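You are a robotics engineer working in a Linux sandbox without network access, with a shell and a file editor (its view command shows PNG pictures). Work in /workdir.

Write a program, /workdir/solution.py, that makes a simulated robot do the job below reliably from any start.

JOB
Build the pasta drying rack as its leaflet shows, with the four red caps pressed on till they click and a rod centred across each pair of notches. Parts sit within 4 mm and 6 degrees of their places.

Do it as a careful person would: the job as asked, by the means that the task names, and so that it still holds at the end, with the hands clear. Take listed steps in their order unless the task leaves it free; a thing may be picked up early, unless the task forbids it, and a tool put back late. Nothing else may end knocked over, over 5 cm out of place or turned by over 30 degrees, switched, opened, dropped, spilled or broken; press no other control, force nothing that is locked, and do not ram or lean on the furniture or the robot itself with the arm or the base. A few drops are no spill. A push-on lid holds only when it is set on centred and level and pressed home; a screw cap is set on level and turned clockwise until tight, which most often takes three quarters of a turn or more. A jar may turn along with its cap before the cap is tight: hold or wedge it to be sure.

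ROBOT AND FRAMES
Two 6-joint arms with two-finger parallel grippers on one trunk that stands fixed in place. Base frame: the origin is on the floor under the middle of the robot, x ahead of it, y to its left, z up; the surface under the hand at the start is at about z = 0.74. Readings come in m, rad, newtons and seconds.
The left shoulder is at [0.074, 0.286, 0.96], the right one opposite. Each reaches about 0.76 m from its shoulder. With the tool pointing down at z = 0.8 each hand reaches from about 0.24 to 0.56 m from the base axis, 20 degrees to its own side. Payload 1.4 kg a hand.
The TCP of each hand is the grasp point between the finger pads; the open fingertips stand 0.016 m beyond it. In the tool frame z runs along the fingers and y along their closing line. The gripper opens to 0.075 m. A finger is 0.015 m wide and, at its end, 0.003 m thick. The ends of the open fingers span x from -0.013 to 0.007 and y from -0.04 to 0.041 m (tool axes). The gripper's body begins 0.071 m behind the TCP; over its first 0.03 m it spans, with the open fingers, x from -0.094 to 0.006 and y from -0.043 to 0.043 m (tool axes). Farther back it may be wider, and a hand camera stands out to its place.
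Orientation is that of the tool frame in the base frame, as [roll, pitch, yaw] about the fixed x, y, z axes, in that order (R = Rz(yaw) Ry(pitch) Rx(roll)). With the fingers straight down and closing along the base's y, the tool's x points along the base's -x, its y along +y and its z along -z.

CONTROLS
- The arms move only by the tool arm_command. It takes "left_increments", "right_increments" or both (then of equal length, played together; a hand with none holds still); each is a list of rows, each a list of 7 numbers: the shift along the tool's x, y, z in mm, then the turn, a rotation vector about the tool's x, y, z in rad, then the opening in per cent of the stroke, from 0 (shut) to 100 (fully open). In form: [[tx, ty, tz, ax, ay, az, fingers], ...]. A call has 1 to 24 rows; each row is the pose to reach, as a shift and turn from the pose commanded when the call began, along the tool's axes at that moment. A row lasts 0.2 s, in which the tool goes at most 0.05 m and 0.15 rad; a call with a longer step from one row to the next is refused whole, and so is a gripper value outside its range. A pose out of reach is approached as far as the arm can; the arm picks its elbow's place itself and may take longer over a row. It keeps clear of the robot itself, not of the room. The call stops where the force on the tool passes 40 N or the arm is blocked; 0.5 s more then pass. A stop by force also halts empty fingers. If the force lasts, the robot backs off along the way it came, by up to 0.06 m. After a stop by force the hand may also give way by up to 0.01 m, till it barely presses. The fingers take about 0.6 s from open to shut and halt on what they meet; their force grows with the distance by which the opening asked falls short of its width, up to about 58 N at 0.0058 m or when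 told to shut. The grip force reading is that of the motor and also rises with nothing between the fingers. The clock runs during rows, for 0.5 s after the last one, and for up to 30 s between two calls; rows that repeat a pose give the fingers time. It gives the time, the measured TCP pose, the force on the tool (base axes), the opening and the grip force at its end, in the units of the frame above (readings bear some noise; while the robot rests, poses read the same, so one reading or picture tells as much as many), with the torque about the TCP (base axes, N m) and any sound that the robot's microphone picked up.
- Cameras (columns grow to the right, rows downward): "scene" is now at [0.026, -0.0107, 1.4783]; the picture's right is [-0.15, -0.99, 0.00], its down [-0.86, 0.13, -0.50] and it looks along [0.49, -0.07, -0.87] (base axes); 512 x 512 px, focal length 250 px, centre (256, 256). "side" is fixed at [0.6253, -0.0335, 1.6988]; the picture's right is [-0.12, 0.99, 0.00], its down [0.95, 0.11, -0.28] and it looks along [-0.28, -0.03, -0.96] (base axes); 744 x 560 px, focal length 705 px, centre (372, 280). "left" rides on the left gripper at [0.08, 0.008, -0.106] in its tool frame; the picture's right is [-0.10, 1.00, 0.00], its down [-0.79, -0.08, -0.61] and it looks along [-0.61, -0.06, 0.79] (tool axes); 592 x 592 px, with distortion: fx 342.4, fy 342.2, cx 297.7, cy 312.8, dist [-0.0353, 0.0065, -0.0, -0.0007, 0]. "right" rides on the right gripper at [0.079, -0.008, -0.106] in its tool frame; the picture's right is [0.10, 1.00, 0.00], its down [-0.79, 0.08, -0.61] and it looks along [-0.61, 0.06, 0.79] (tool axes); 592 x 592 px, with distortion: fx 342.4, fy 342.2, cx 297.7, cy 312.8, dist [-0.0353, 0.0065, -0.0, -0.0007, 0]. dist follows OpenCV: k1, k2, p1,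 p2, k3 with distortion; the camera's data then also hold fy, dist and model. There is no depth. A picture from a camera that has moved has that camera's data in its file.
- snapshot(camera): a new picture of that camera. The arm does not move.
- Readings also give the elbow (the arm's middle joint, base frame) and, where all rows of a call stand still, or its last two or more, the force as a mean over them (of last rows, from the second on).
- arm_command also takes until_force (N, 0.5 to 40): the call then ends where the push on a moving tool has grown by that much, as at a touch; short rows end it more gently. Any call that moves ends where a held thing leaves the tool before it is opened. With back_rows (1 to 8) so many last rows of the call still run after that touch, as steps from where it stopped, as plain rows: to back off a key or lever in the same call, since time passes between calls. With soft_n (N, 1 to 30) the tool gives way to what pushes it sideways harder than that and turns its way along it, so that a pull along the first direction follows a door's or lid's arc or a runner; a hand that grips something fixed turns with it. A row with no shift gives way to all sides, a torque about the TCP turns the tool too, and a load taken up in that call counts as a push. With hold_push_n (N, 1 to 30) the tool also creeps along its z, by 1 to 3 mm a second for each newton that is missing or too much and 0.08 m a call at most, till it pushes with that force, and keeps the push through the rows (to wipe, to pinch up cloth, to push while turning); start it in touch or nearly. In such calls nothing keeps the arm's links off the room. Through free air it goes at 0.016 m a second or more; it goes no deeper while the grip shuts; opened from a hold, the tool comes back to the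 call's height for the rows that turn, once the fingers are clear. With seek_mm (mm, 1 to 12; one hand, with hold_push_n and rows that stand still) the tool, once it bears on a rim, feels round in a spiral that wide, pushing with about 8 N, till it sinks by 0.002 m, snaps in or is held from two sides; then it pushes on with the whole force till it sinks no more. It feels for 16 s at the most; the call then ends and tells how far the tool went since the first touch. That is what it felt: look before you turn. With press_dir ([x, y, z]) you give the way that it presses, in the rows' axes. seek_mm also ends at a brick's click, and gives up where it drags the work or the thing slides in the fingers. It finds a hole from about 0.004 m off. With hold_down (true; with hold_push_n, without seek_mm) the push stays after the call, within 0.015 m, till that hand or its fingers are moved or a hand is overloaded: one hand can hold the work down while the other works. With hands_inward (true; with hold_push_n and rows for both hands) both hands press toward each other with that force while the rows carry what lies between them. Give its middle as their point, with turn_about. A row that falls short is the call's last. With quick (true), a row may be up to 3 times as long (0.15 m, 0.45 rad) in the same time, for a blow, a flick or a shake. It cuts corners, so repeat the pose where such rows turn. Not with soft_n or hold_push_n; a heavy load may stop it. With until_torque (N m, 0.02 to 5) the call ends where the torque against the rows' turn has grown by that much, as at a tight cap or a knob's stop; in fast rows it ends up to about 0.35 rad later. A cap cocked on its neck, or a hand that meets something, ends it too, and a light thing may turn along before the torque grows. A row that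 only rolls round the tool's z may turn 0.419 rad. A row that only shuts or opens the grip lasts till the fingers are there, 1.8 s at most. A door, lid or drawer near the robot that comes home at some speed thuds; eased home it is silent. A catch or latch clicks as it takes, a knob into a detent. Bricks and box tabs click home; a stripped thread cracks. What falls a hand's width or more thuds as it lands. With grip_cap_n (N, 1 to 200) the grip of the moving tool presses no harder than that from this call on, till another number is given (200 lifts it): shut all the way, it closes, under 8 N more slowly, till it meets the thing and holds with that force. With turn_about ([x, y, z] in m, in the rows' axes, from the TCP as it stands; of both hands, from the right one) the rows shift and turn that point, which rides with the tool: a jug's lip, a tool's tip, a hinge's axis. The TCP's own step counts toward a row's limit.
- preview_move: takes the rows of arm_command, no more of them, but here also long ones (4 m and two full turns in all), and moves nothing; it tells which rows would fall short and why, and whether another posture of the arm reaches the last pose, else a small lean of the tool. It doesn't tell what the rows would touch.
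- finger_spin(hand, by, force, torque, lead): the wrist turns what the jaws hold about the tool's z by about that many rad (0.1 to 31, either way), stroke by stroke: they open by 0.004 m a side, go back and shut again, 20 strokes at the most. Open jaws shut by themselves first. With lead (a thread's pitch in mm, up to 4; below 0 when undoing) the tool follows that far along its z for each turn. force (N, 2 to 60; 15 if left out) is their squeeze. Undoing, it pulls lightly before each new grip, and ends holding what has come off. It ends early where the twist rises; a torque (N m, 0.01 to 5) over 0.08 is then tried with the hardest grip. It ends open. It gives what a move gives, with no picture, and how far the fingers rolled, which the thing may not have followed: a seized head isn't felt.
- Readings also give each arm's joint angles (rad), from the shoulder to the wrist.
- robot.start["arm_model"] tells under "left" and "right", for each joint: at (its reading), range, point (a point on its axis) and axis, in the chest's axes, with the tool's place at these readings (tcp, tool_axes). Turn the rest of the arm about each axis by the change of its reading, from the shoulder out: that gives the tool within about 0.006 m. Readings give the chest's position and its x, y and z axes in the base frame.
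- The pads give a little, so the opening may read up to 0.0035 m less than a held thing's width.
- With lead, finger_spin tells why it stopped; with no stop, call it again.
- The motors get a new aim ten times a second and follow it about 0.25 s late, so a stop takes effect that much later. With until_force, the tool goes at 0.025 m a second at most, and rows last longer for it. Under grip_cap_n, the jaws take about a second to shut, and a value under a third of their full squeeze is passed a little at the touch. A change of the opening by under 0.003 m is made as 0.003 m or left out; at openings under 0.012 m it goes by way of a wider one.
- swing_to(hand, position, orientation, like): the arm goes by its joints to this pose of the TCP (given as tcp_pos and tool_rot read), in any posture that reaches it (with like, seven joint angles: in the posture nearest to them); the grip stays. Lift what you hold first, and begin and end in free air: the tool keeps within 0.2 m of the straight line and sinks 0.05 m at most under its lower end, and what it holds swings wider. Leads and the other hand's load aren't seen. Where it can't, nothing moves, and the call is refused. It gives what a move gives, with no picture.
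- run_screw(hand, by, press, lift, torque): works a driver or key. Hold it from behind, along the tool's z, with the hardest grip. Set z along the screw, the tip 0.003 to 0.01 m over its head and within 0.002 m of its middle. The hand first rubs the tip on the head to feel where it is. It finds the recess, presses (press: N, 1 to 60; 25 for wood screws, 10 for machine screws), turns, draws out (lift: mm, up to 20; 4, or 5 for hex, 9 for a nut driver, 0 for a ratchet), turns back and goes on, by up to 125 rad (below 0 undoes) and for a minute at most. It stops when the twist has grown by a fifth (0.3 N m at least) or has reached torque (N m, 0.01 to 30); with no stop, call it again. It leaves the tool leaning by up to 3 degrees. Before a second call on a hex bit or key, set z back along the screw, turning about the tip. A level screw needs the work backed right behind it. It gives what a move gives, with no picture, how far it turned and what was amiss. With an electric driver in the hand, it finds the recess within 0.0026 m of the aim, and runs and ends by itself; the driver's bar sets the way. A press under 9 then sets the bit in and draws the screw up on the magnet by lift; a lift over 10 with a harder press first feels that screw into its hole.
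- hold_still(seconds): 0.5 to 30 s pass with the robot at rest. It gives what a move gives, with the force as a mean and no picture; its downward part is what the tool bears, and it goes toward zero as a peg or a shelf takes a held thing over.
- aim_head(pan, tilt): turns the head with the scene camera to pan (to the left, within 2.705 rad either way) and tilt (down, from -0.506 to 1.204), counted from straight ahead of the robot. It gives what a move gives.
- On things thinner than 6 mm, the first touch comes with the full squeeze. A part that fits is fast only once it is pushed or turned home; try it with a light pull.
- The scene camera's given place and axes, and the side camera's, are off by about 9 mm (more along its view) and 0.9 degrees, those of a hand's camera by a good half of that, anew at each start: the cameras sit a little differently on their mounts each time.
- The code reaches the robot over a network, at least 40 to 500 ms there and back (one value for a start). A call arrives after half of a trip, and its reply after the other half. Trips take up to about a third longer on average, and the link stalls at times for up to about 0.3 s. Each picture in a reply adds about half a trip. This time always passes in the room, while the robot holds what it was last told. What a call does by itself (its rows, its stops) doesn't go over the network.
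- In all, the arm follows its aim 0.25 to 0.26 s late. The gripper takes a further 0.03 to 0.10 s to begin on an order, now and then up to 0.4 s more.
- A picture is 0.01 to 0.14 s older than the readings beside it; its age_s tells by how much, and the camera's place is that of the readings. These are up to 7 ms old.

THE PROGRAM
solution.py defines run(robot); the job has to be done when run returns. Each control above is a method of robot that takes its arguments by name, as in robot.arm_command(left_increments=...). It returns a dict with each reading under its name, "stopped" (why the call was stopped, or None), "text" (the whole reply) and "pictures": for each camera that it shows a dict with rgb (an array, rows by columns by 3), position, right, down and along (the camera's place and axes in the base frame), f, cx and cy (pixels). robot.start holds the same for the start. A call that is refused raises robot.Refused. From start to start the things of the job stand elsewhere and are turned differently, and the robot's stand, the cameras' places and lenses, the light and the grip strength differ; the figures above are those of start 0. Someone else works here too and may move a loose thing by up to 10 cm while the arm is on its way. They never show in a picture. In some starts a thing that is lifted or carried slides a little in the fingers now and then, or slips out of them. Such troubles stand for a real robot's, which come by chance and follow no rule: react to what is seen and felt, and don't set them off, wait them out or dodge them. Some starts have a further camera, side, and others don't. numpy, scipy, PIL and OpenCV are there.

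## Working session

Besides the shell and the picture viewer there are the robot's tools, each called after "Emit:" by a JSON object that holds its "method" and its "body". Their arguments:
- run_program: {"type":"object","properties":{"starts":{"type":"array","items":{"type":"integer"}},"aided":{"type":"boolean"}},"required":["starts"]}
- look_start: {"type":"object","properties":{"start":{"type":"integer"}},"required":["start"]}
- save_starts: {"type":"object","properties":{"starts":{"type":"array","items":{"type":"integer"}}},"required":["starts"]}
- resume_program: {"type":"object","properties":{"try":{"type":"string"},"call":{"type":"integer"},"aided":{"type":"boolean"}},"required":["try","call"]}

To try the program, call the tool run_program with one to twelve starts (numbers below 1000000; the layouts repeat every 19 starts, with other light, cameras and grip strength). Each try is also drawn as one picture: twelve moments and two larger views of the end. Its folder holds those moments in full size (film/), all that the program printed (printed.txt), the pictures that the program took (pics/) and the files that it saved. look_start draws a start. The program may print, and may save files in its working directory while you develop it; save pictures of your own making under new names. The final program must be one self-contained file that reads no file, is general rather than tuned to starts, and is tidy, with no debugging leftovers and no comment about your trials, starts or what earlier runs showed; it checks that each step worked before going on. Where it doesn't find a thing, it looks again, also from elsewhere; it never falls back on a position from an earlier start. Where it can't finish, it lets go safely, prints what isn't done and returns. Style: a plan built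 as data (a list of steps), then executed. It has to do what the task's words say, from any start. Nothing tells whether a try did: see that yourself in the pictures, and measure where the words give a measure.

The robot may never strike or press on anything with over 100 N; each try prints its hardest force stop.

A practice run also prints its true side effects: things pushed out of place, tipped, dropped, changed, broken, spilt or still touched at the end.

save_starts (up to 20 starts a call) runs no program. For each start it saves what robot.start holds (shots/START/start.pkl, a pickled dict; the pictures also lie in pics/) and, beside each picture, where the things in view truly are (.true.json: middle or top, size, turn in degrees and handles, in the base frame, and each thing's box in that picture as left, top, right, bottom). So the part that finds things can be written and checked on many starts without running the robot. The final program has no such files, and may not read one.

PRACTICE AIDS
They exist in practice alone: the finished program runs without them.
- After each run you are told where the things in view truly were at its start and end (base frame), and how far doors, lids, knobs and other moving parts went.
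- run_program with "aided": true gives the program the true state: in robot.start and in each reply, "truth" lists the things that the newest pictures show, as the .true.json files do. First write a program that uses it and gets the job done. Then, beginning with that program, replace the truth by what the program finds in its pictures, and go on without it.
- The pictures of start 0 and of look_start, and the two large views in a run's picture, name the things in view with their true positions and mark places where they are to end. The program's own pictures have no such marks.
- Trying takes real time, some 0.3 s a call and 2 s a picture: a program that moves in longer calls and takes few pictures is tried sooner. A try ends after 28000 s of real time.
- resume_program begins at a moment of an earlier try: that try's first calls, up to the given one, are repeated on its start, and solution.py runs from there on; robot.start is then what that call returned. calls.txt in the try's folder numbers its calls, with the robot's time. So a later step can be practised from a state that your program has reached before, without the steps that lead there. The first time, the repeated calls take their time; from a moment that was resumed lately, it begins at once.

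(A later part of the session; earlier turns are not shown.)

View /workdir/tmp/leaf.png

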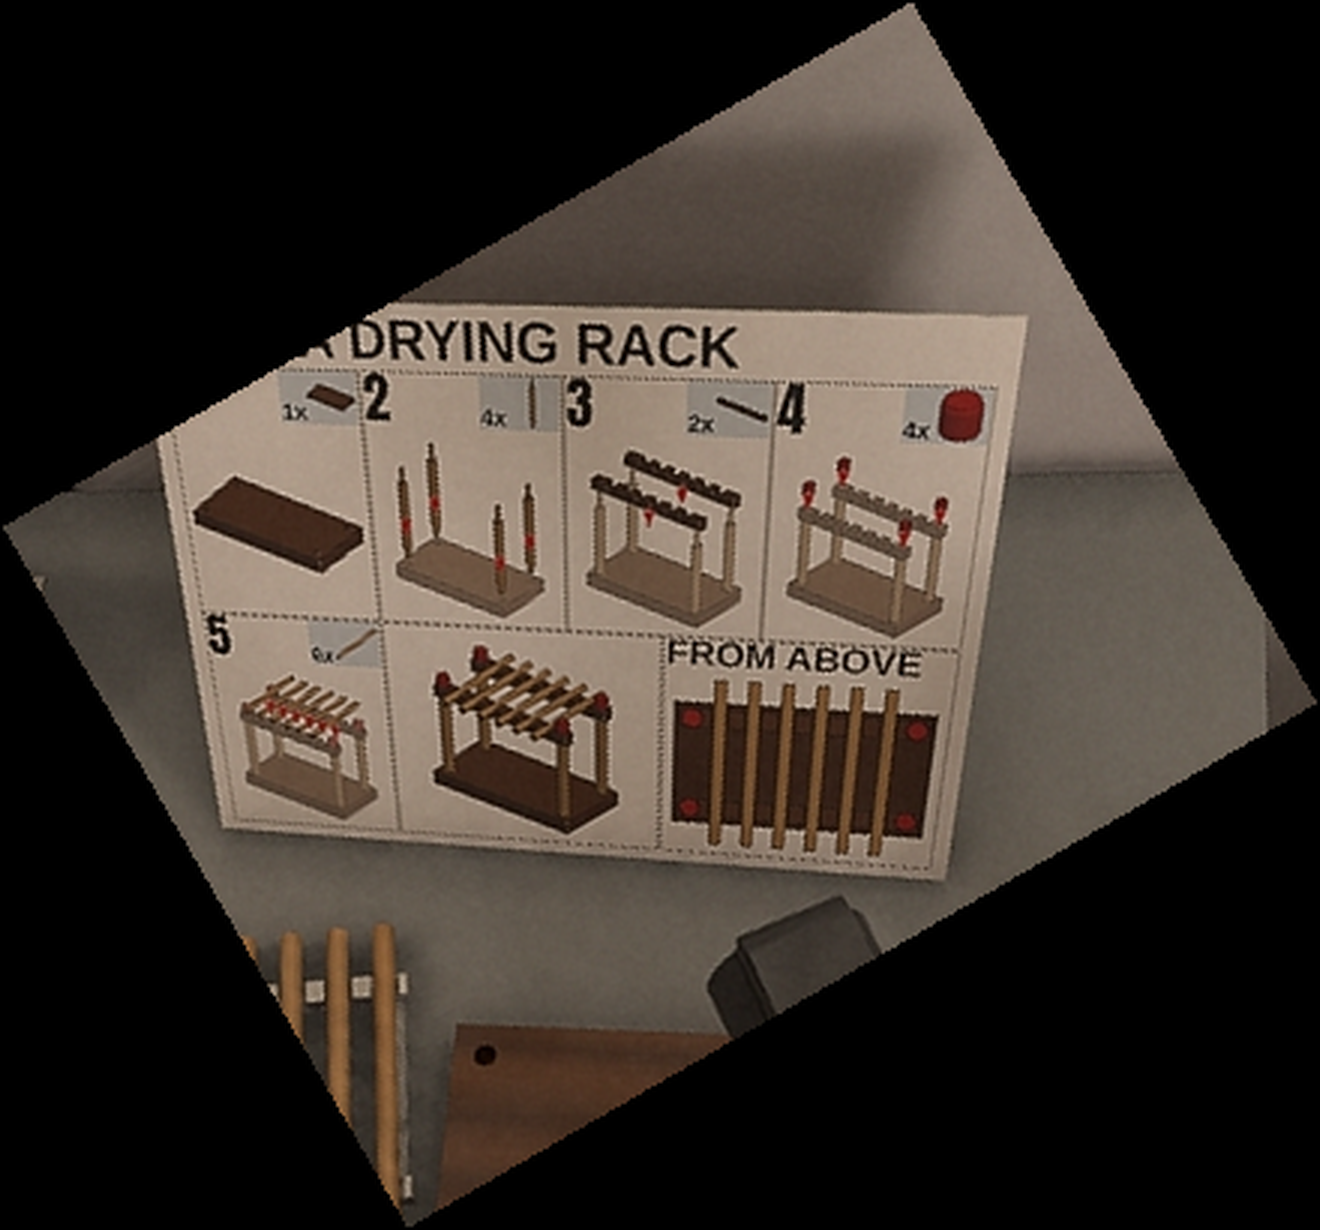

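View /workdir/tmp/sides1.png

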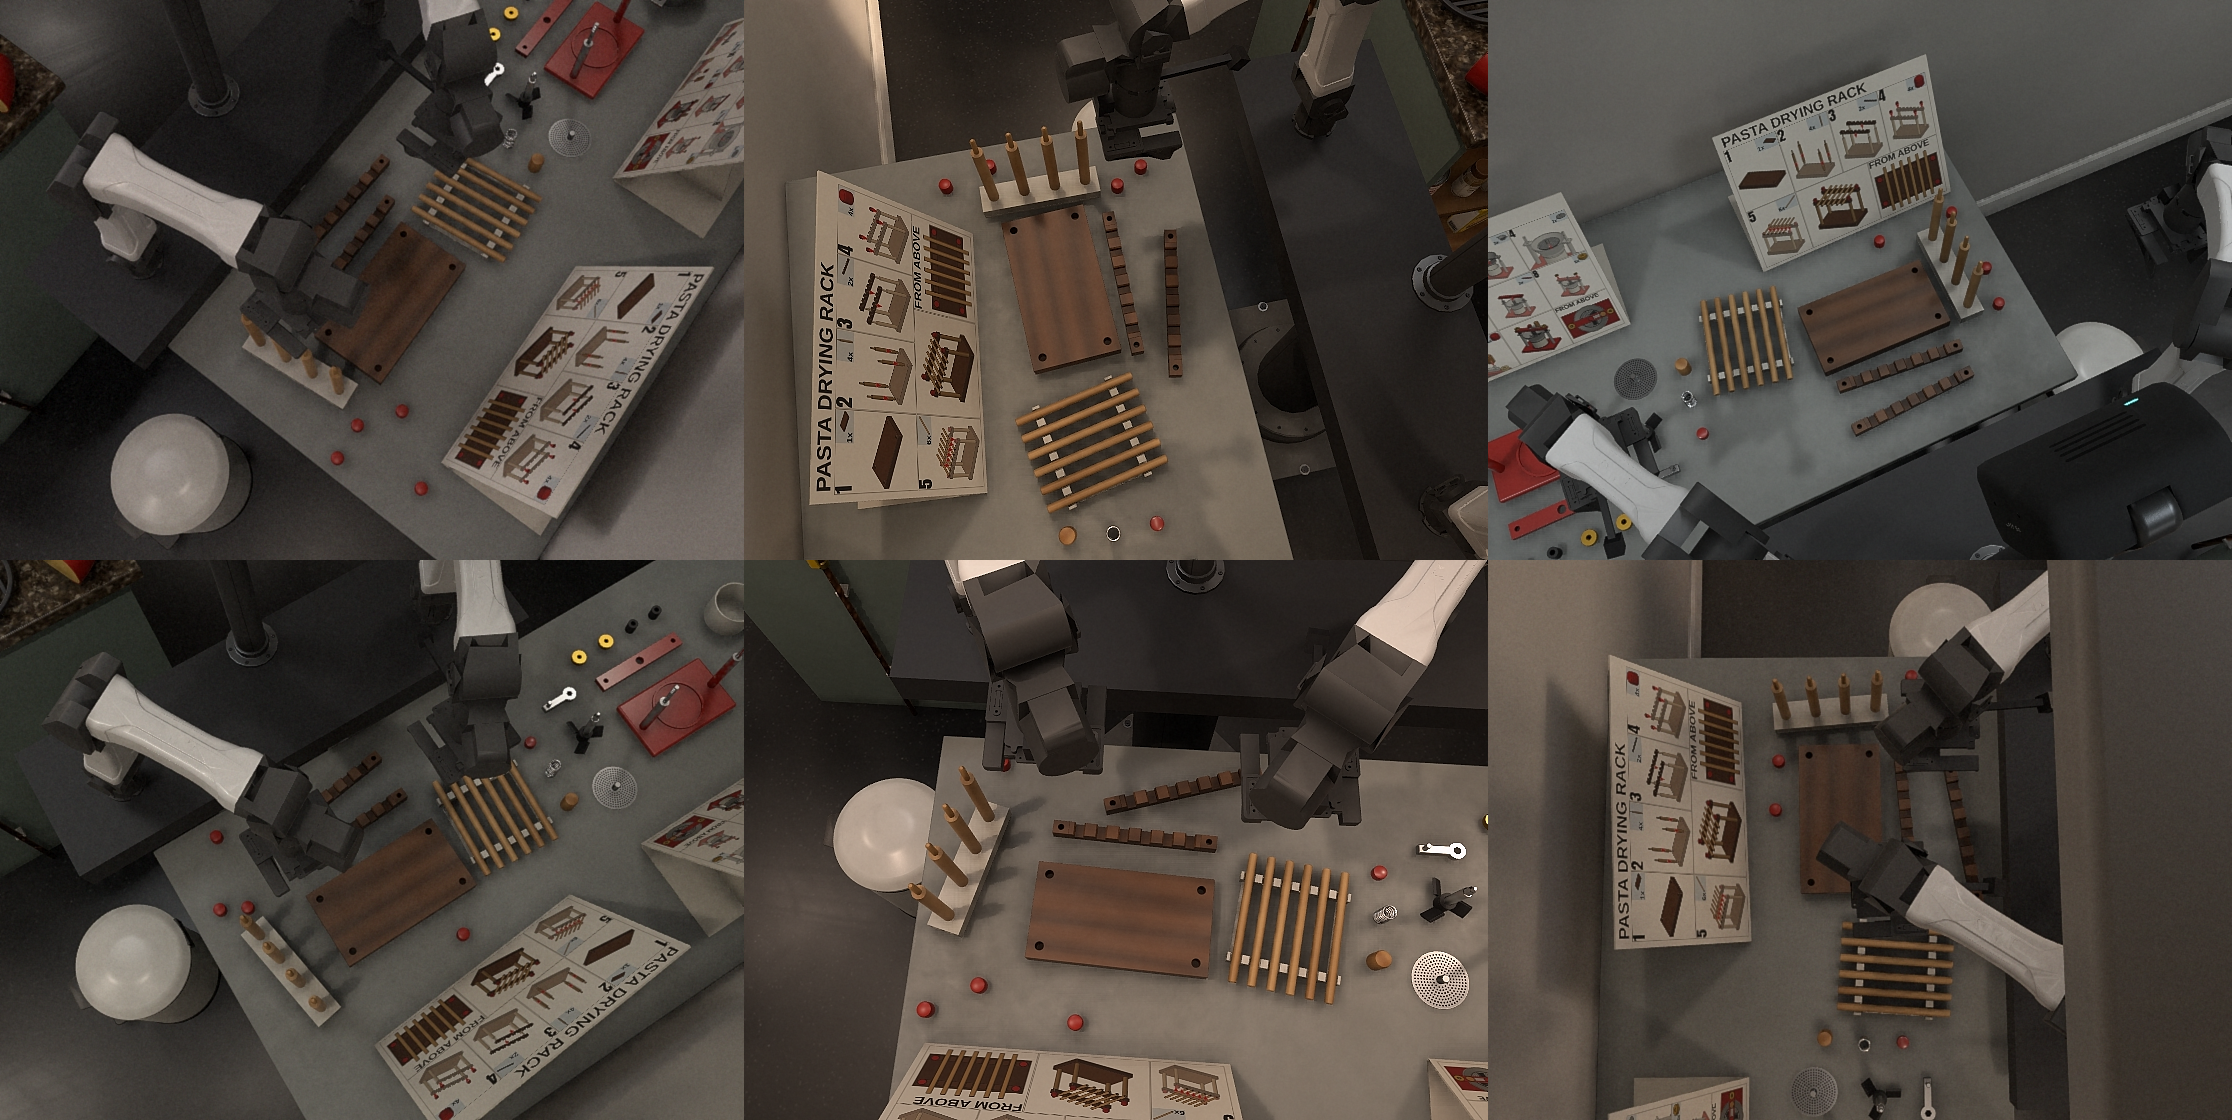

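```bash
cd /workdir; mkdir -p src
cat > tmp/kin.py <<'E'
import numpy as np, pickle
from scipy.spatial.transform import Rotation as Ro
np.set_printoptions(precision=4,suppress=True,linewidth=160)
def rot(a,t):
    return Ro.from_rotvec(np.asarray(a)*t).as_matrix()
class Arm:
    def __init__(s,m,chest):
        s.idx=[0,1,3,4,5,6]
        s.at=np.array(m['at'])[s.idx]; s.rng=np.array(m['range'])[s.idx]
        s.pt=np.array(m['point'])[s.idx]+chest; s.ax=np.array(m['axis'])[s.idx]
        s.ax/=np.linalg.norm(s.ax,axis=1)[:,None]
        s.tcp=np.array(m['tcp'])+chest; s.R=np.array(m['tool_axes']).T
    def fk(s,q):
        R=np.eye(3);t=np.zeros(3);P=[];A=[]
        for p,a,d in zip(s.pt,s.ax,q-s.at):
            P.append(R@p+t);A.append(R@a)
            Q=rot(a,d); t=R@(p-Q@p)+t; R=R@Q
        return R@s.tcp+t,R@s.R,np.array(P),np.array(A)
if __name__=='__main__':
  for k in [0,9,3]:
    st=pickle.load(open(f'shots/{k}/start.pkl','rb'))
    for h in ['left','right']:
        a=Arm(st['arm_model'][h],np.array(st['chest position']))
        p,R,P,A=a.fk(np.array([0,0,np.pi/2,np.pi/2,np.pi/2,0]))
        print(k,h,p);print(R);print(np.c_[P,A])
E
python3 tmp/kin.py
```

```text
0 left [0.2809 0.2999 1.0435]
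[[-1.  0. -0.]
 [ 0.  1. -0.]
 [ 0. -0. -1.]]
[[ 0.0599  0.3     0.9189  0.      0.     -1.    ]
 [ 0.0799  0.3     0.9598  0.0001  1.      0.    ]
 [ 0.0799  0.3     1.2238  0.0001  1.      0.    ]
 [ 0.3249  0.3     1.2838  0.0001  1.     -0.    ]
 [ 0.3644  0.3     1.2098  1.     -0.0001 -0.    ]
 [ 0.3249  0.3     1.1745  0.      0.      1.    ]]
0 right [ 0.2809 -0.2999  1.0435]
[[-1.     -0.0001  0.    ]
 [-0.      1.      0.    ]
 [-0.0001  0.     -1.    ]]
[[ 0.0599 -0.3     0.9189  0.      0.      1.    ]
 [ 0.0799 -0.3     0.9598 -0.0001  1.      0.    ]
 [ 0.08   -0.3     1.2238 -0.0001  1.      0.    ]
 [ 0.3249 -0.3     1.2838 -0.0001  1.     -0.    ]
 [ 0.3644 -0.3     1.2098 -1.     -0.0001 -0.0001]
 [ 0.3249 -0.3     1.1745  0.      0.     -1.    ]]
9 left [0.281  0.3    1.0436]
[[-1.     -0.     -0.    ]
 [ 0.      1.      0.    ]
 [ 0.0001 -0.0001 -1.    ]]
[[ 0.06    0.3     0.919   0.      0.     -1.    ]
 [ 0.08    0.3     0.9599  0.0001  1.      0.    ]
 [ 0.08    0.3     1.2239  0.0001  1.      0.    ]
 [ 0.3251  0.3     1.2839  0.0001  1.     -0.    ]
 [ 0.3645  0.3     1.2099  1.     -0.     -0.0001]
 [ 0.325   0.3     1.1746  0.     -0.      1.    ]]
9 right [ 0.281  -0.3     1.0436]
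[[-1.      0.     -0.    ]
 [ 0.0001  1.     -0.0001]
 [-0.     -0.0001 -1.    ]]
[[ 0.06   -0.3     0.919   0.      0.      1.    ]
 [ 0.08   -0.3     0.9599  0.0001  1.      0.    ]
 [ 0.0799 -0.3     1.2239  0.0001  1.      0.    ]
 [ 0.325  -0.3     1.2839  0.0001  1.     -0.    ]
 [ 0.3645 -0.3001  1.2099 -1.      0.0001 -0.    ]
 [ 0.325  -0.3001  1.1746 -0.     -0.0001 -1.    ]]
3 left [0.281  0.2999 1.0436]
[[-1.     -0.0001  0.0001]
 [-0.0001  1.     -0.    ]
 [-0.0001 -0.     -1.    ]]
[[ 0.06    0.2999  0.919   0.      0.     -1.    ]
 [ 0.08    0.2999  0.9599  0.      1.      0.    ]
 [ 0.08    0.2999  1.2239  0.      1.     -0.    ]
 [ 0.325   0.2999  1.2839  0.      1.     -0.    ]
 [ 0.3645  0.2999  1.2099  1.     -0.      0.0001]
 [ 0.3249  0.2999  1.1746 -0.0001  0.      1.    ]]
3 right [ 0.281  -0.3001  1.0436]
[[-1.      0.     -0.    ]
 [-0.      1.     -0.0001]
 [ 0.0001 -0.0001 -1.    ]]
[[ 0.06   -0.3001  0.919   0.      0.      1.    ]
 [ 0.08   -0.3001  0.9599 -0.      1.      0.    ]
 [ 0.08   -0.3001  1.2239 -0.      1.     -0.    ]
 [ 0.325  -0.3     1.2839 -0.      1.     -0.    ]
 [ 0.3645 -0.3001  1.2099 -1.     -0.0001  0.    ]
 [ 0.325  -0.3001  1.1746 -0.     -0.0001 -1.    ]]
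```

```bash
cd /workdir; cat > src/exp_common.py <<'E'
import numpy as np, pickle, time
from scipy.spatial.transform import Rotation as Ro
np.set_printoptions(precision=4,suppress=True,linewidth=200)
LOG=[]
def rec(name,args,r):
    d={k:v for k,v in r.items() if k!='pictures'}
    d['pics']={c:{k:v for k,v in p.items() if k!='rgb'} for c,p in r.get('pictures',{}).items()}
    LOG.append((name,args,d))
def call(robot,name,**a):
    t=time.time()
    r=getattr(robot,name)(**a)
    rec(name,a,r); LOG[-1][2]['wall']=time.time()-t
    return r
def dump():
    pickle.dump(LOG,open('log.pkl','wb'))
def toolR(yaw,tilt,roll=0):
    c,s=np.cos(tilt),np.sin(tilt)
    R=np.array([[-c,0,s],[0,1,0],[-s,0,-c]])
    return Ro.from_euler('z',yaw).as_matrix()@R@Ro.from_euler('z',roll).as_matrix()
def rpy(R): return Ro.from_matrix(R).as_euler('xyz').tolist()
def pose(r,h): return np.array(r[h+'_tcp_pos']),Ro.from_euler('xyz',r[h+'_tool_rot']).as_matrix()
E
cat > tmp/e1.py <<'E'
def run(robot):
    rec('start',{},robot.start)
    def sw(h,p,R):
        r=call(robot,'swing_to',hand=h,position=list(p),orientation=rpy(R))
        P,Q=pose(r,h)
        print('swing',h,p,'err mm',(P-p)*1000,'deg',np.degrees(Ro.from_matrix(Q@R.T).as_rotvec()),r['clock'],LOG[-1][2]['wall'],r[h+'_force'],r[h+'_joint angles'])
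        return r
    def snap(c):
        r=call(robot,'snapshot',camera=c); print('snap',c,r.get('clock'),LOG[-1][2]['wall'],list(r['pictures'])); return r
    r=sw('left',np.array([0.38,0.2,0.9]),toolR(-0.3,0.0)); print(r['text'])
    r=snap('left'); print(r['text'])
    r=sw('left',np.array([0.36,0.1,0.83]),toolR(-0.4,0.0)); snap('left')
    r=sw('left',np.array([0.40,0.08,0.82]),toolR(-0.4,-0.2)); snap('left')
    r=sw('left',np.array([0.44,0.2,0.82]),toolR(-0.2,0.0)); snap('left')
    r=sw('left',np.array([0.30,0.3,0.95]),toolR(0,0.0));
    r=sw('right',np.array([0.33,-0.25,1.0]),toolR(0.2,0.0)); snap('right')
    r=sw('right',np.array([0.33,-0.22,0.95]),toolR(0.3,0.6)); snap('right')
    R=toolR(0.3,0.5)
    r=sw('right',np.array([0.33,-0.22,0.90]),R); snap('right')
    for ax in range(3):
        for d in [1]*8+[-1]*8:
            v=np.zeros(3); v[ax]=d
            P0,_=pose(r,'right')
            r=call(robot,'arm_command',right_increments=[[*(R.T@v),0,0,0,100]])
            P,Q=pose(r,'right')
            print(ax,d,(P-P0)*1000,r['right_force'],r['right_joint angles'],r['clock'],round(LOG[-1][2]['wall'],2),list(r['pictures']))
    print(r['text'])
    r=call(robot,'preview_move',right_increments=[[0,0,500,0,0,0,100]]); print(r['text'])
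    r=sw('right',np.array([0.31,-0.26,0.80]),toolR(0.15,0.2)); snap('right')
    r=sw('right',np.array([0.31,-0.26,0.9]),toolR(0.15,0.2));
    r=call(robot,'aim_head',pan=0,tilt=1.0); print(r['text'],list(r['pictures']))
    dump()
E
cat src/exp_common.py tmp/e1.py > solution.py
```

```text
(no output)
```

Emit:
{"method": "run_program", "body": {"starts": [9], "aided": true}}

```text
start 9: the program ran to its end; ended at 68 s after 68 calls; force stops 0; side effects: none; picture: runs/003_start9/film.png
truly, at the start (base frame, m): rack base middle [0.455, -0.028, 0.754], turned -91.0 degrees; rack post middle [0.4, -0.2, 0.848], turned -91.0 degrees; rack post middle [0.452, -0.201, 0.848], turned -91.0 degrees; rack post middle [0.504, -0.202, 0.848], turned -91.0 degrees; rack post middle [0.556, -0.203, 0.848], turned -91.0 degrees; notched rail middle [0.346, -0.032, 0.751], turned -95.0 degrees; notched rail middle [0.277, -0.026, 0.751], turned -87.0 degrees; drying rod middle [0.526, 0.276, 0.758], turned -102.0 degrees; drying rod middle [0.521, 0.25, 0.758], turned -102.0 degrees; drying rod middle [0.515, 0.224, 0.758], turned -102.0 degrees; drying rod middle [0.51, 0.197, 0.758], turned -102.0 degrees; drying rod middle [0.504, 0.171, 0.758], turned -102.0 degrees; drying rod middle [0.498, 0.144, 0.758], turned -102.0 degrees; post cap middle [0.381, -0.26, 0.75], turned 171.0 degrees; post cap middle [0.597, -0.269, 0.75], turned -101.0 degrees; post cap middle [0.458, -0.273, 0.75], turned 148.0 degrees
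truly, at the end (base frame, m): rack base middle [0.455, -0.028, 0.754], turned -91.0 degrees; rack post middle [0.4, -0.2, 0.848], turned -91.0 degrees; rack post middle [0.452, -0.201, 0.848], turned -91.0 degrees; rack post middle [0.504, -0.202, 0.848], turned -91.0 degrees; rack post middle [0.556, -0.203, 0.848], turned -91.0 degrees; notched rail middle [0.346, -0.032, 0.751], turned -95.0 degrees; notched rail middle [0.277, -0.026, 0.751], turned -87.0 degrees; drying rod middle [0.526, 0.276, 0.758], turned -102.0 degrees; drying rod middle [0.521, 0.25, 0.758], turned -102.0 degrees; drying rod middle [0.515, 0.224, 0.758], turned -102.0 degrees; drying rod middle [0.51, 0.197, 0.758], turned -102.0 degrees; drying rod middle [0.504, 0.171, 0.758], turned -102.0 degrees; drying rod middle [0.498, 0.144, 0.758], turned -102.0 degrees; post cap middle [0.381, -0.26, 0.75], turned 171.0 degrees; post cap middle [0.597, -0.269, 0.75], turned -101.0 degrees; post cap middle [0.458, -0.273, 0.75], turned 148.0 degrees
1, 0.3] [0.286, -0.195, 0.0, 2.344, 0.503, 1.566, -0.009] 58.4 0.67 []
2 -1 [ 0.  -0.1  0. ] [-0.1, 1.2, 0.3] [0.286, -0.195, 0.0, 2.344, 0.503, 1.566, -0.009] 59.4 0.53 []
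2 -1 [0.1 0.  0. ] [1.3, 0.6, 0.1] [0.286, -0.195, 0.0, 2.344, 0.503, 1.566, -0.009] 60.4 0.58 []
2 -1 [ 0.3  0.1 -0.3] [2.1, 0.7, 0.2] [0.286, -0.195, 0.0, 2.344, 0.501, 1.566, -0.009] 61.4 0.64 []
2 -1 [-0.8 -0.2 -1.5] [0.9, 1.3, 0.7] [0.286, -0.195, 0.0, 2.351, 0.496, 1.566, -0.009] 62.4 0.61 []
2 -1 [0.2 0.  0. ] [1.9, 1.1, 0.1] [0.286, -0.195, 0.0, 2.351, 0.496, 1.566, -0.009] 63.4 0.72 []
clock: 63.4
left_tcp_pos: [0.3017, 0.3001, 0.9486]
left_tool_rot: [3.138, -0.003, -3.14]
left_force: [0.5, 0.3, 0.9]
left_torque: [0.01, -0.05, 0.04]
left_opening: 0.0749
left_gripper_force: 0.1
left_joint angles: [0.002, 0.063, 0.0, 1.885, 1.196, 1.574, 0.003]
left_elbow: [0.097, 0.3001, 1.2229]
right_tcp_pos: [0.3292, -0.2203, 0.9015]
right_tool_rot: [-3.141, 0.492, -2.847]
right_force: [1.9, 1.1, 0.1]
right_torque: [0.01, 0.06, -0.02]
right_opening: 0.0749
right_gripper_force: 0.0
right_joint angles: [0.286, -0.195, 0.0, 2.351, 0.496, 1.566, -0.009]
right_elbow: [0.03, -0.3091, 1.2189]
right joints allow a turn about the tool's z of: [2.094, -2.094]
chest position: [-0.0, -0.0, 0.9599]
chest axes: [[1.0, 0.0, 0.0], [0.0, 1.0, 0.0], [0.0, 0.0, 1.0]]
head pan, tilt: [-0.009, 1.093]
every row is in reach
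swing right [ 0.31 -0.26  0.8 ] err mm [2.7 2.3 4.6] deg [ 0.1845 -0.6092  0.3963] 65.0 0.5823736190795898 [0.1, 1.2, 2.4] [0.164, 0.166, 0.0, 2.393, 0.37, 1.569, 0.007]
snap right None 0.8436269760131836 ['right']
swing right [ 0.31 -0.26  0.9 ] err mm [-0.3  0.9 -3.4] deg [0.0797 0.0702 0.3385] 66.6 0.6849377155303955 [-0.4, 1.1, -2.3] [0.161, -0.035, 0.0, 2.182, 0.798, 1.571, 0.005]
clock: 67.9
left_tcp_pos: [0.3016, 0.3001, 0.9486]
left_tool_rot: [3.138, -0.003, -3.14]
left_force: [1.9, 0.1, 0.2]
left_torque: [0.03, 0.01, 0.05]
left_opening: 0.0749
left_gripper_force: 0.0
left_joint angles: [0.002, 0.063, 0.0, 1.885, 1.196, 1.574, 0.003]
left_elbow: [0.097, 0.3001, 1.2229]
right_tcp_pos: [0.3097, -0.2591, 0.8966]
right_tool_rot: [3.14, 0.199, -2.986]
right_force: [0.7, 0.5, -1.4]
right_torque: [0.05, -0.02, 0.0]
right_opening: 0.0749
right_gripper_force: 0.1
right_joint angles: [0.161, -0.035, 0.0, 2.182, 0.796, 1.571, 0.005]
right_elbow: [0.0701, -0.298, 1.2238]
chest position: [-0.0, -0.0, 0.9599]
chest axes: [[1.0, 0.0, 0.0], [0.0, 1.0, 0.0], [0.0, 0.0, 1.0]]
head pan, tilt: [0.0, 1.0] []
```

```bash
cd /workdir; ls runs/003_start9 runs/003_start9/pics; grep -v "^left_\|^right_\|^chest\|^head" runs/003_start9/printed.txt | cut -c1-200 | head -80; head -5 runs/003_start9/calls.txt | cut -c1-300
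```

```text
runs/003_start9:
calls.txt
film
film.png
log.pkl
pics
printed.txt
solution.py

runs/003_start9/pics:
000_left.json
000_left.png
000_right.json
000_right.png
000_scene.json
000_scene.png
000_side.json
000_side.png
002_left.json
002_left.png
004_left.json
004_left.png
006_left.json
006_left.png
009_left.json
009_left.png
012_right.json
012_right.png
015_right.json
015_right.png
017_right.json
017_right.png
078_right.json
078_right.png
swing left [0.38 0.2  0.9 ] err mm [-2.8  0.5  2.8] deg [-0.2511  0.0788 -0.4923] 1.5 0.7866895198822021 [-2.8, 0.9, 0.8] [0.302, 0.433, 0.0, 1.606, 1.103, 1.566, -0.007]
clock: 1.5
snap left None 0.8548686504364014 ['left']
taken
swing left [0.36 0.1  0.83] err mm [ 1.9 -1.7  6.5] deg [-0.7226 -0.4392 -0.3807] 3.1 0.5964410305023193 [-1.6, 1.3, 2.4] [0.567, 0.609, 0.0, 1.604, 0.913, 1.564, 0.159]
snap left None 0.7336881160736084 ['left']
swing left [0.4  0.08 0.82] err mm [ 1.4 -0.6  3.4] deg [ 0.1709 -1.129   0.0224] 5.0 0.7581214904785156 [-7.8, 4.5, 0.0] [0.55, 1.019, 0.0, 0.977, 1.328, 1.553, 0.15]
snap left None 0.8342175483703613 ['left']
swing left [0.44 0.2  0.82] err mm [ 0.5  0.  -3.9] deg [0.0762 0.5105 0.7683] 6.7 0.794330358505249 [5.9, -2.5, -0.1] [0.25, 0.775, 0.0, 1.41, 0.965, 1.569, 0.063]
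snap left None 0.7446844577789307 ['left']
swing left [0.3  0.3  0.95] err mm [ 3.8 -0.6 -0.9] deg [0.2058 0.0001 0.034 ] 8.6 0.7154059410095215 [3.8, 0.5, 1.9] [0.005, 0.068, 0.0, 1.878, 1.196, 1.574, 0.005]
swing right [ 0.33 -0.25  1.  ] err mm [ 0.9 -0.1 -0.4] deg [ 0.3392 -0.6325  0.1498] 10.1 0.7337923049926758 [-1.7, -1.1, -1.7] [0.183, 0.171, 0.0, 1.559, 1.4, 1.567, -0.019]
snap right None 0.858353853225708 ['right']
swing right [ 0.33 -0.22  0.95] err mm [ 0.7 -1.6  0.5] deg [-0.2852  0.5119 -0.4504] 12.1 0.9027209281921387 [4.2, 0.3, 2.2] [0.281, -0.328, 0.0, 2.279, 0.6, 1.567, -0.01]
snap right None 0.7653532028198242 ['right']
swing right [ 0.33 -0.22  0.9 ] err mm [ 1.3 -1.5  4.5] deg [ 0.1224 -0.5018 -0.3835] 13.6 0.8382742404937744 [-0.9, 0.2, 2.7] [0.281, -0.209, 0.0, 2.353, 0.489, 1.566, -0.01]
snap right None 0.7769086360931396 ['right']
0 1 [-0.7  0.5 -2.2] [-0.3, -0.1, 1.3] [0.283, -0.201, 0.0, 2.353, 0.489, 1.567, -0.01] 15.1 0.54 []
0 1 [ 0.1 -0.3 -0.3] [-1.1, -0.2, 1.1] [0.281, -0.199, 0.0, 2.353, 0.489, 1.566, -0.01] 16.1 0.43 []
0 1 [-0.3 -0.1 -1.1] [-1.6, -0.5, 1.1] [0.283, -0.194, 0.0, 2.353, 0.487, 1.567, -0.012] 17.1 0.59 []
0 1 [ 0.1 -0.2 -0.8] [-2.1, 0.1, 0.8] [0.281, -0.19, 0.0, 2.353, 0.489, 1.566, -0.012] 18.1 0.42 []
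0 1 [ 0.  -0.8 -1.6] [-2.9, 0.0, -1.1] [0.279, -0.185, 0.0, 2.353, 0.489, 1.566, -0.014] 19.1 0.41 []
0 1 [ 0.3  0.4 -1. ] [-3.7, -0.4, -0.7] [0.281, -0.178, 0.0, 2.351, 0.483, 1.567, -0.012] 20.1 0.4 []
0 1 [ 0.3 -0.5 -0.2] [-4.4, -0.2, 0.3] [0.278, -0.178, 0.0, 2.351, 0.483, 1.566, -0.016] 21.1 0.43 []
0 1 [ 1.   0.5 -0.8] [-2.0, -0.2, -0.9] [0.279, -0.171, 0.0, 2.347, 0.482, 1.566, -0.014] 22.1 0.81 []
0 -1 [ 0.  -0.1  0. ] [-1.3, 0.1, -0.1] [0.279, -0.171, 0.0, 2.347, 0.482, 1.566, -0.016] 23.2 0.43 []
0 -1 [-0.1  0.6  0.2] [0.0, 0.2, -0.4] [0.281, -0.171, 0.0, 2.347, 0.482, 1.567, -0.014] 24.1 0.44 []
0 -1 [ 0.1 -0.2  0. ] [-0.5, 1.0, -0.4] [0.279, -0.171, 0.0, 2.347, 0.482, 1.566, -0.016] 25.2 0.48 []
0 -1 [0.  0.4 0.1] [0.0, 0.4, -0.9] [0.281, -0.173, 0.0, 2.347, 0.482, 1.566, -0.014] 26.3 0.46 []
0 -1 [-0.2  0.5  0.3] [2.8, 1.1, -0.5] [0.283, -0.173, 0.0, 2.349, 0.482, 1.567, -0.014] 27.4 0.79 []
0 -1 [ 0.2 -0.3  1.2] [2.3, 0.8, -0.5] [0.281, -0.178, 0.0, 2.349, 0.482, 1.566, -0.014] 28.5 0.43 []
0 -1 [0.1 0.5 0.9] [2.2, 0.1, 1.3] [0.283, -0.182, 0.0, 2.349, 0.482, 1.567, -0.014] 29.5 0.66 []
0 -1 [ 0.  -0.1  0.6] [3.4, 0.8, -0.1] [0.283, -0.185, 0.0, 2.349, 0.482, 1.566, -0.014] 30.6 0.56 []
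1 1 [-0.2  0.5  0. ] [2.4, 0.9, 1.2] [0.284, -0.185, 0.0, 2.349, 0.482, 1.567, -0.014] 31.7 0.49 []
1 1 [-0.3  0.6 -0.5] [2.2, 1.3, 0.9] [0.286, -0.185, 0.0, 2.351, 0.482, 1.567, -0.012] 32.7 0.86 []
1 1 [-0.6  1.7  0.4] [1.5, 0.2, 0.7] [0.293, -0.185, 0.0, 2.351, 0.482, 1.567, -0.009] 33.7 0.72 []
1 1 [-0.2  1.1 -0.1] [1.5, -0.3, -0.4] [0.297, -0.185, 0.0, 2.349, 0.482, 1.567, -0.005] 34.8 0.64 []
1 1 [-0.6  0.9  0. ] [1.4, -0.5, -0.1] [0.3, -0.185, 0.0, 2.351, 0.482, 1.567, -0.002] 35.8 0.64 []
1 1 [ 0.   1.1 -0.1] [0.9, -1.0, 0.3] [0.304, -0.185, 0.0, 2.349, 0.482, 1.567, 0.002] 36.8 0.64 []
1 1 [-0.4  1.2  0.2] [1.3, -0.5, 0.3] [0.307, -0.185, 0.0, 2.349, 0.482, 1.567, 0.005] 37.9 0.88 []
1 1 [-0.5  2.2  0.3] [-1.4, -0.3, -0.4] [0.314, -0.185, 0.0, 2.349, 0.482, 1.567, 0.01] 38.9 0.6 []
1 -1 [ 0.  -0.3  0. ] [1.0, -0.2, -0.2] [0.312, -0.185, 0.0, 2.349, 0.482, 1.567, 0.009] 39.9 0.42 []
1 -1 [ 0.  -1.1 -0.3] [1.2, 0.1, -0.3] [0.311, -0.185, 0.0, 2.349, 0.482, 1.567, 0.009] 40.9 0.43 []
1 -1 [ 0.1 -0.2  0. ] [0.7, 0.5, 0.7] [0.309, -0.185, 0.0, 2.351, 0.482, 1.567, 0.009] 41.9 0.41 []
1 -1 [ 0.4 -1.1  0.2] [1.7, 1.3, 0.4] [0.304, -0.185, 0.0, 2.351, 0.482, 1.567, 0.005] 42.9 0.88 []
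1 -1 [0. 0. 0.] [1.4, 0.6, -0.3] [0.304, -0.185, 0.0, 2.351, 0.482, 1.567, 0.005] 43.9 0.66 []
1 -1 [ 0.6 -2.2 -0.2] [2.5, 1.1, 0.5] [0.297, -0.187, 0.0, 2.351, 0.482, 1.567, 0.0] 45.1 0.61 []
1 -1 [-0.2 -1.1 -0.4] [-0.9, 2.0, 0.0] [0.295, -0.187, 0.0, 2.353, 0.482, 1.566, -0.002] 46.1 0.51 []
1 -1 [ 0.5 -1.6  0.2] [1.7, 1.3, 1.9] [0.29, -0.188, 0.0, 2.353, 0.482, 1.567, -0.005] 47.1 0.62 []
2 1 [ 0.  -0.1  0. ] [2.0, 1.4, -0.2] [0.29, -0.188, 0.0, 2.353, 0.482, 1.567, -0.005] 48.1 0.83 []
2 1 [0.1 0.  0.3] [1.7, 1.3, 0.0] [0.288, -0.19, 0.0, 2.353, 0.482, 1.567, -0.007] 49.2 0.5 []
2 1 [-0.1 -0.2  0.5] [0.9, 0.5, -1.4] [0.288, -0.192, 0.0, 2.353, 0.482, 1.567, -0.007] 50.2 0.44 []
2 1 [-0.4 -0.5 -0.1] [0.8, 1.2, -1.2] [0.288, -0.192, 0.0, 2.353, 0.485, 1.567, -0.007] 51.3 0.54 []
2 1 [-0.7 -0.1 -0.2] [-0.1, 0.7, -2.2] [0.288, -0.192, 0.0, 2.353, 0.49, 1.567, -0.007] 52.3 0.43 []
2 1 [-0.5 -0.2  0.2] [1.6, 0.7, -2.7] [0.288, -0.192, 0.0, 2.351, 0.494, 1.566, -0.007] 53.3 0.98 []
2 1 [-0.6 -0.3  1.2] [0.3, 0.4, -1.4] [0.286, -0.197, 0.0, 2.349, 0.499, 1.566, -0.007] 54.3 0.64 []
2 1 [0.6 0.5 2. ] [-0.4, 0.6, -2.0] [0.288, -0.197, 0.0, 2.344, 0.504, 1.567, -0.007] 55.3 0.62 []
2 -1 [ 0.2 -0.2 -0.1] [0.1, 1.4, -0.3] [0.286, -0.197, 0.0, 2.344, 0.504, 1.566, -0.009] 56.4 0.7 []
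2 -1 [0.  0.  0.1] [1.3, 0.6, 0.0] [0.286, -0.195, 0.0, 2.344, 0.504, 1.566, -0.009] 57.4 0.71 []
2 -1 [ 0.   0.  -0.1] [1.7, 1.1, 0.3] [0.286, -0.195, 0.0, 2.344, 0.503, 1.566, -0.009] 58.4 0.67 []
2 -1 [ 0.  -0.1  0. ] [-0.1, 1.2, 0.3] [0.286, -0.195, 0.0, 2.344, 0.503, 1.566, -0.009] 59.4 0.53 []
2 -1 [0.1 0.  0. ] [1.3, 0.6, 0.1] [0.286, -0.195, 0.0, 2.344, 0.503, 1.566, -0.009] 60.4 0.58 []
2 -1 [ 0.3  0.1 -0.3] [2.1, 0.7, 0.2] [0.286, -0.195, 0.0, 2.344, 0.501, 1.566, -0.009] 61.4 0.64 []
2 -1 [-0.8 -0.2 -1.5] [0.9, 1.3, 0.7] [0.286, -0.195, 0.0, 2.351, 0.496, 1.566, -0.009] 62.4 0.61 []
2 -1 [0.2 0.  0. ] [1.9, 1.1, 0.1] [0.286, -0.195, 0.0, 2.351, 0.496, 1.566, -0.009] 63.4 0.72 []
clock: 63.4
right joints allow a turn about the tool's z of: [2.094, -2.094]
every row is in reach
swing right [ 0.31 -0.26  0.8 ] err mm [2.7 2.3 4.6] deg [ 0.1845 -0.6092  0.3963] 65.0 0.5823736190795898 [0.1, 1.2, 2.4] [0.164, 0.166, 0.0, 2.393, 0.37, 1.569, 0.007]
snap right None 0.8436269760131836 ['right']
swing right [ 0.31 -0.26  0.9 ] err mm [-0.3  0.9 -3.4] deg [0.0797 0.0702 0.3385] 66.6 0.6849377155303955 [-0.4, 1.1, -2.3] [0.161, -0.035, 0.0, 2.182, 0.798, 1.571, 0.005]
clock: 67.9
1 1.5 s swing_to
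2 1.8 s snapshot
3 3.1 s swing_to
4 3.4 s snapshot
5 5.0 s swing_to
```

```bash
cd /workdir; cat > tmp/mont.py <<'E'
import sys
from PIL import Image, ImageDraw
out=sys.argv[1]; cols=int(sys.argv[2]); sc=float(sys.argv[3]); fs=sys.argv[4:]
ims=[Image.open(f).convert('RGB') for f in fs]
w=int(max(i.width for i in ims)*sc);h=int(max(i.height for i in ims)*sc)
W=Image.new('RGB',(w*cols,h*((len(ims)+cols-1)//cols)))
for k,(i,f) in enumerate(zip(ims,fs)):
    i=i.resize((int(i.width*sc),int(i.height*sc)),Image.LANCZOS)
    ImageDraw.Draw(i).text((3,3),f.split('/')[-1],fill=(255,255,0))
    W.paste(i,(w*(k%cols),h*(k//cols)))
W.save(out)
E
cd runs/003_start9/pics; python3 /workdir/tmp/mont.py /workdir/tmp/m.png 3 1 002_left.png 004_left.png 006_left.png 009_left.png 012_right.png 015_right.png 017_right.png 078_right.png 000_scene.png
```

```text
(no output)
```

View /workdir/tmp/m.png

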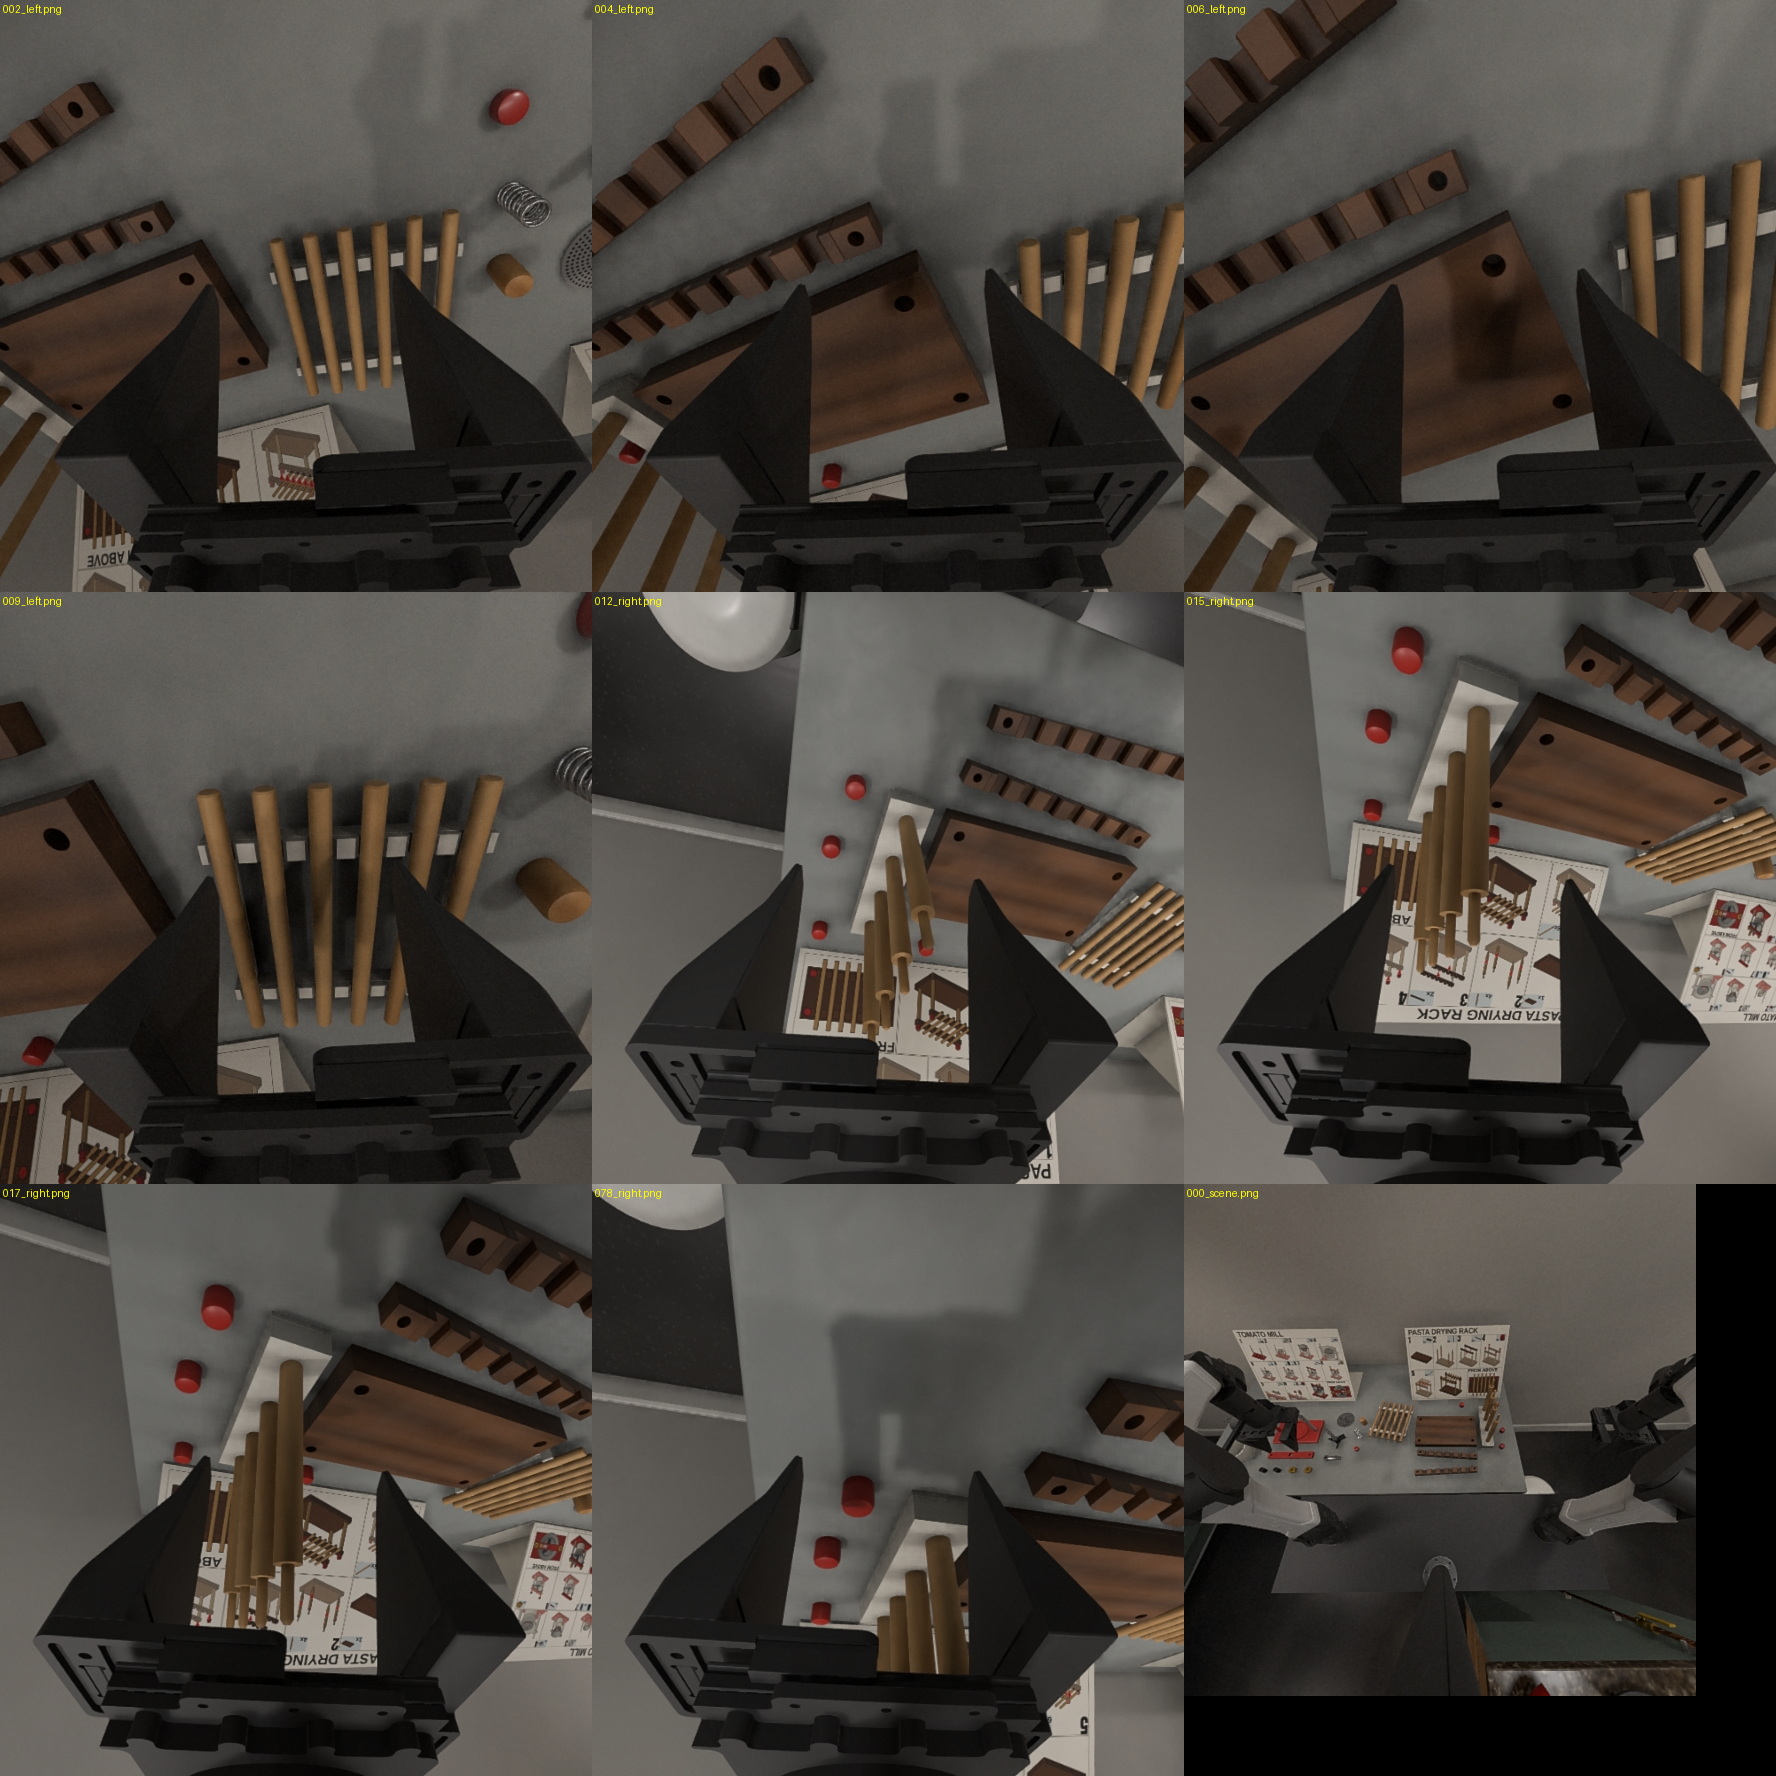

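```bash
cd /workdir; cat > tmp/crop.py <<'E'
import sys,numpy as np
from PIL import Image, ImageDraw
# crop.py out cols size gamma  file:cx,cy,r ...
out=sys.argv[1]; cols=int(sys.argv[2]); S=int(sys.argv[3]); g=float(sys.argv[4]); fs=sys.argv[5:]
W=Image.new('RGB',(S*cols,S*((len(fs)+cols-1)//cols)))
for k,f in enumerate(fs):
    n,b=f.split(':'); cx,cy,r=map(int,b.split(','))
    a=np.asarray(Image.open(n).convert('RGB').crop((cx-r,cy-r,cx+r,cy+r)))/255.
    i=Image.fromarray((a**g*255).astype('uint8')).resize((S,S),Image.BICUBIC)
    ImageDraw.Draw(i).text((3,3),f.split('/')[-1],fill=(255,255,0))
    W.paste(i,(S*(k%cols),S*(k//cols)))
W.save(out)
E
cd runs/003_start9/pics; python3 /workdir/tmp/crop.py /workdir/tmp/m.png 3 500 0.6 004_left.png:160,100,75 006_left.png:300,260,50 006_left.png:225,200,70 017_right.png:285,400,50 078_right.png:510,290,80 078_right.png:260,320,60
```

```text
(no output)
```

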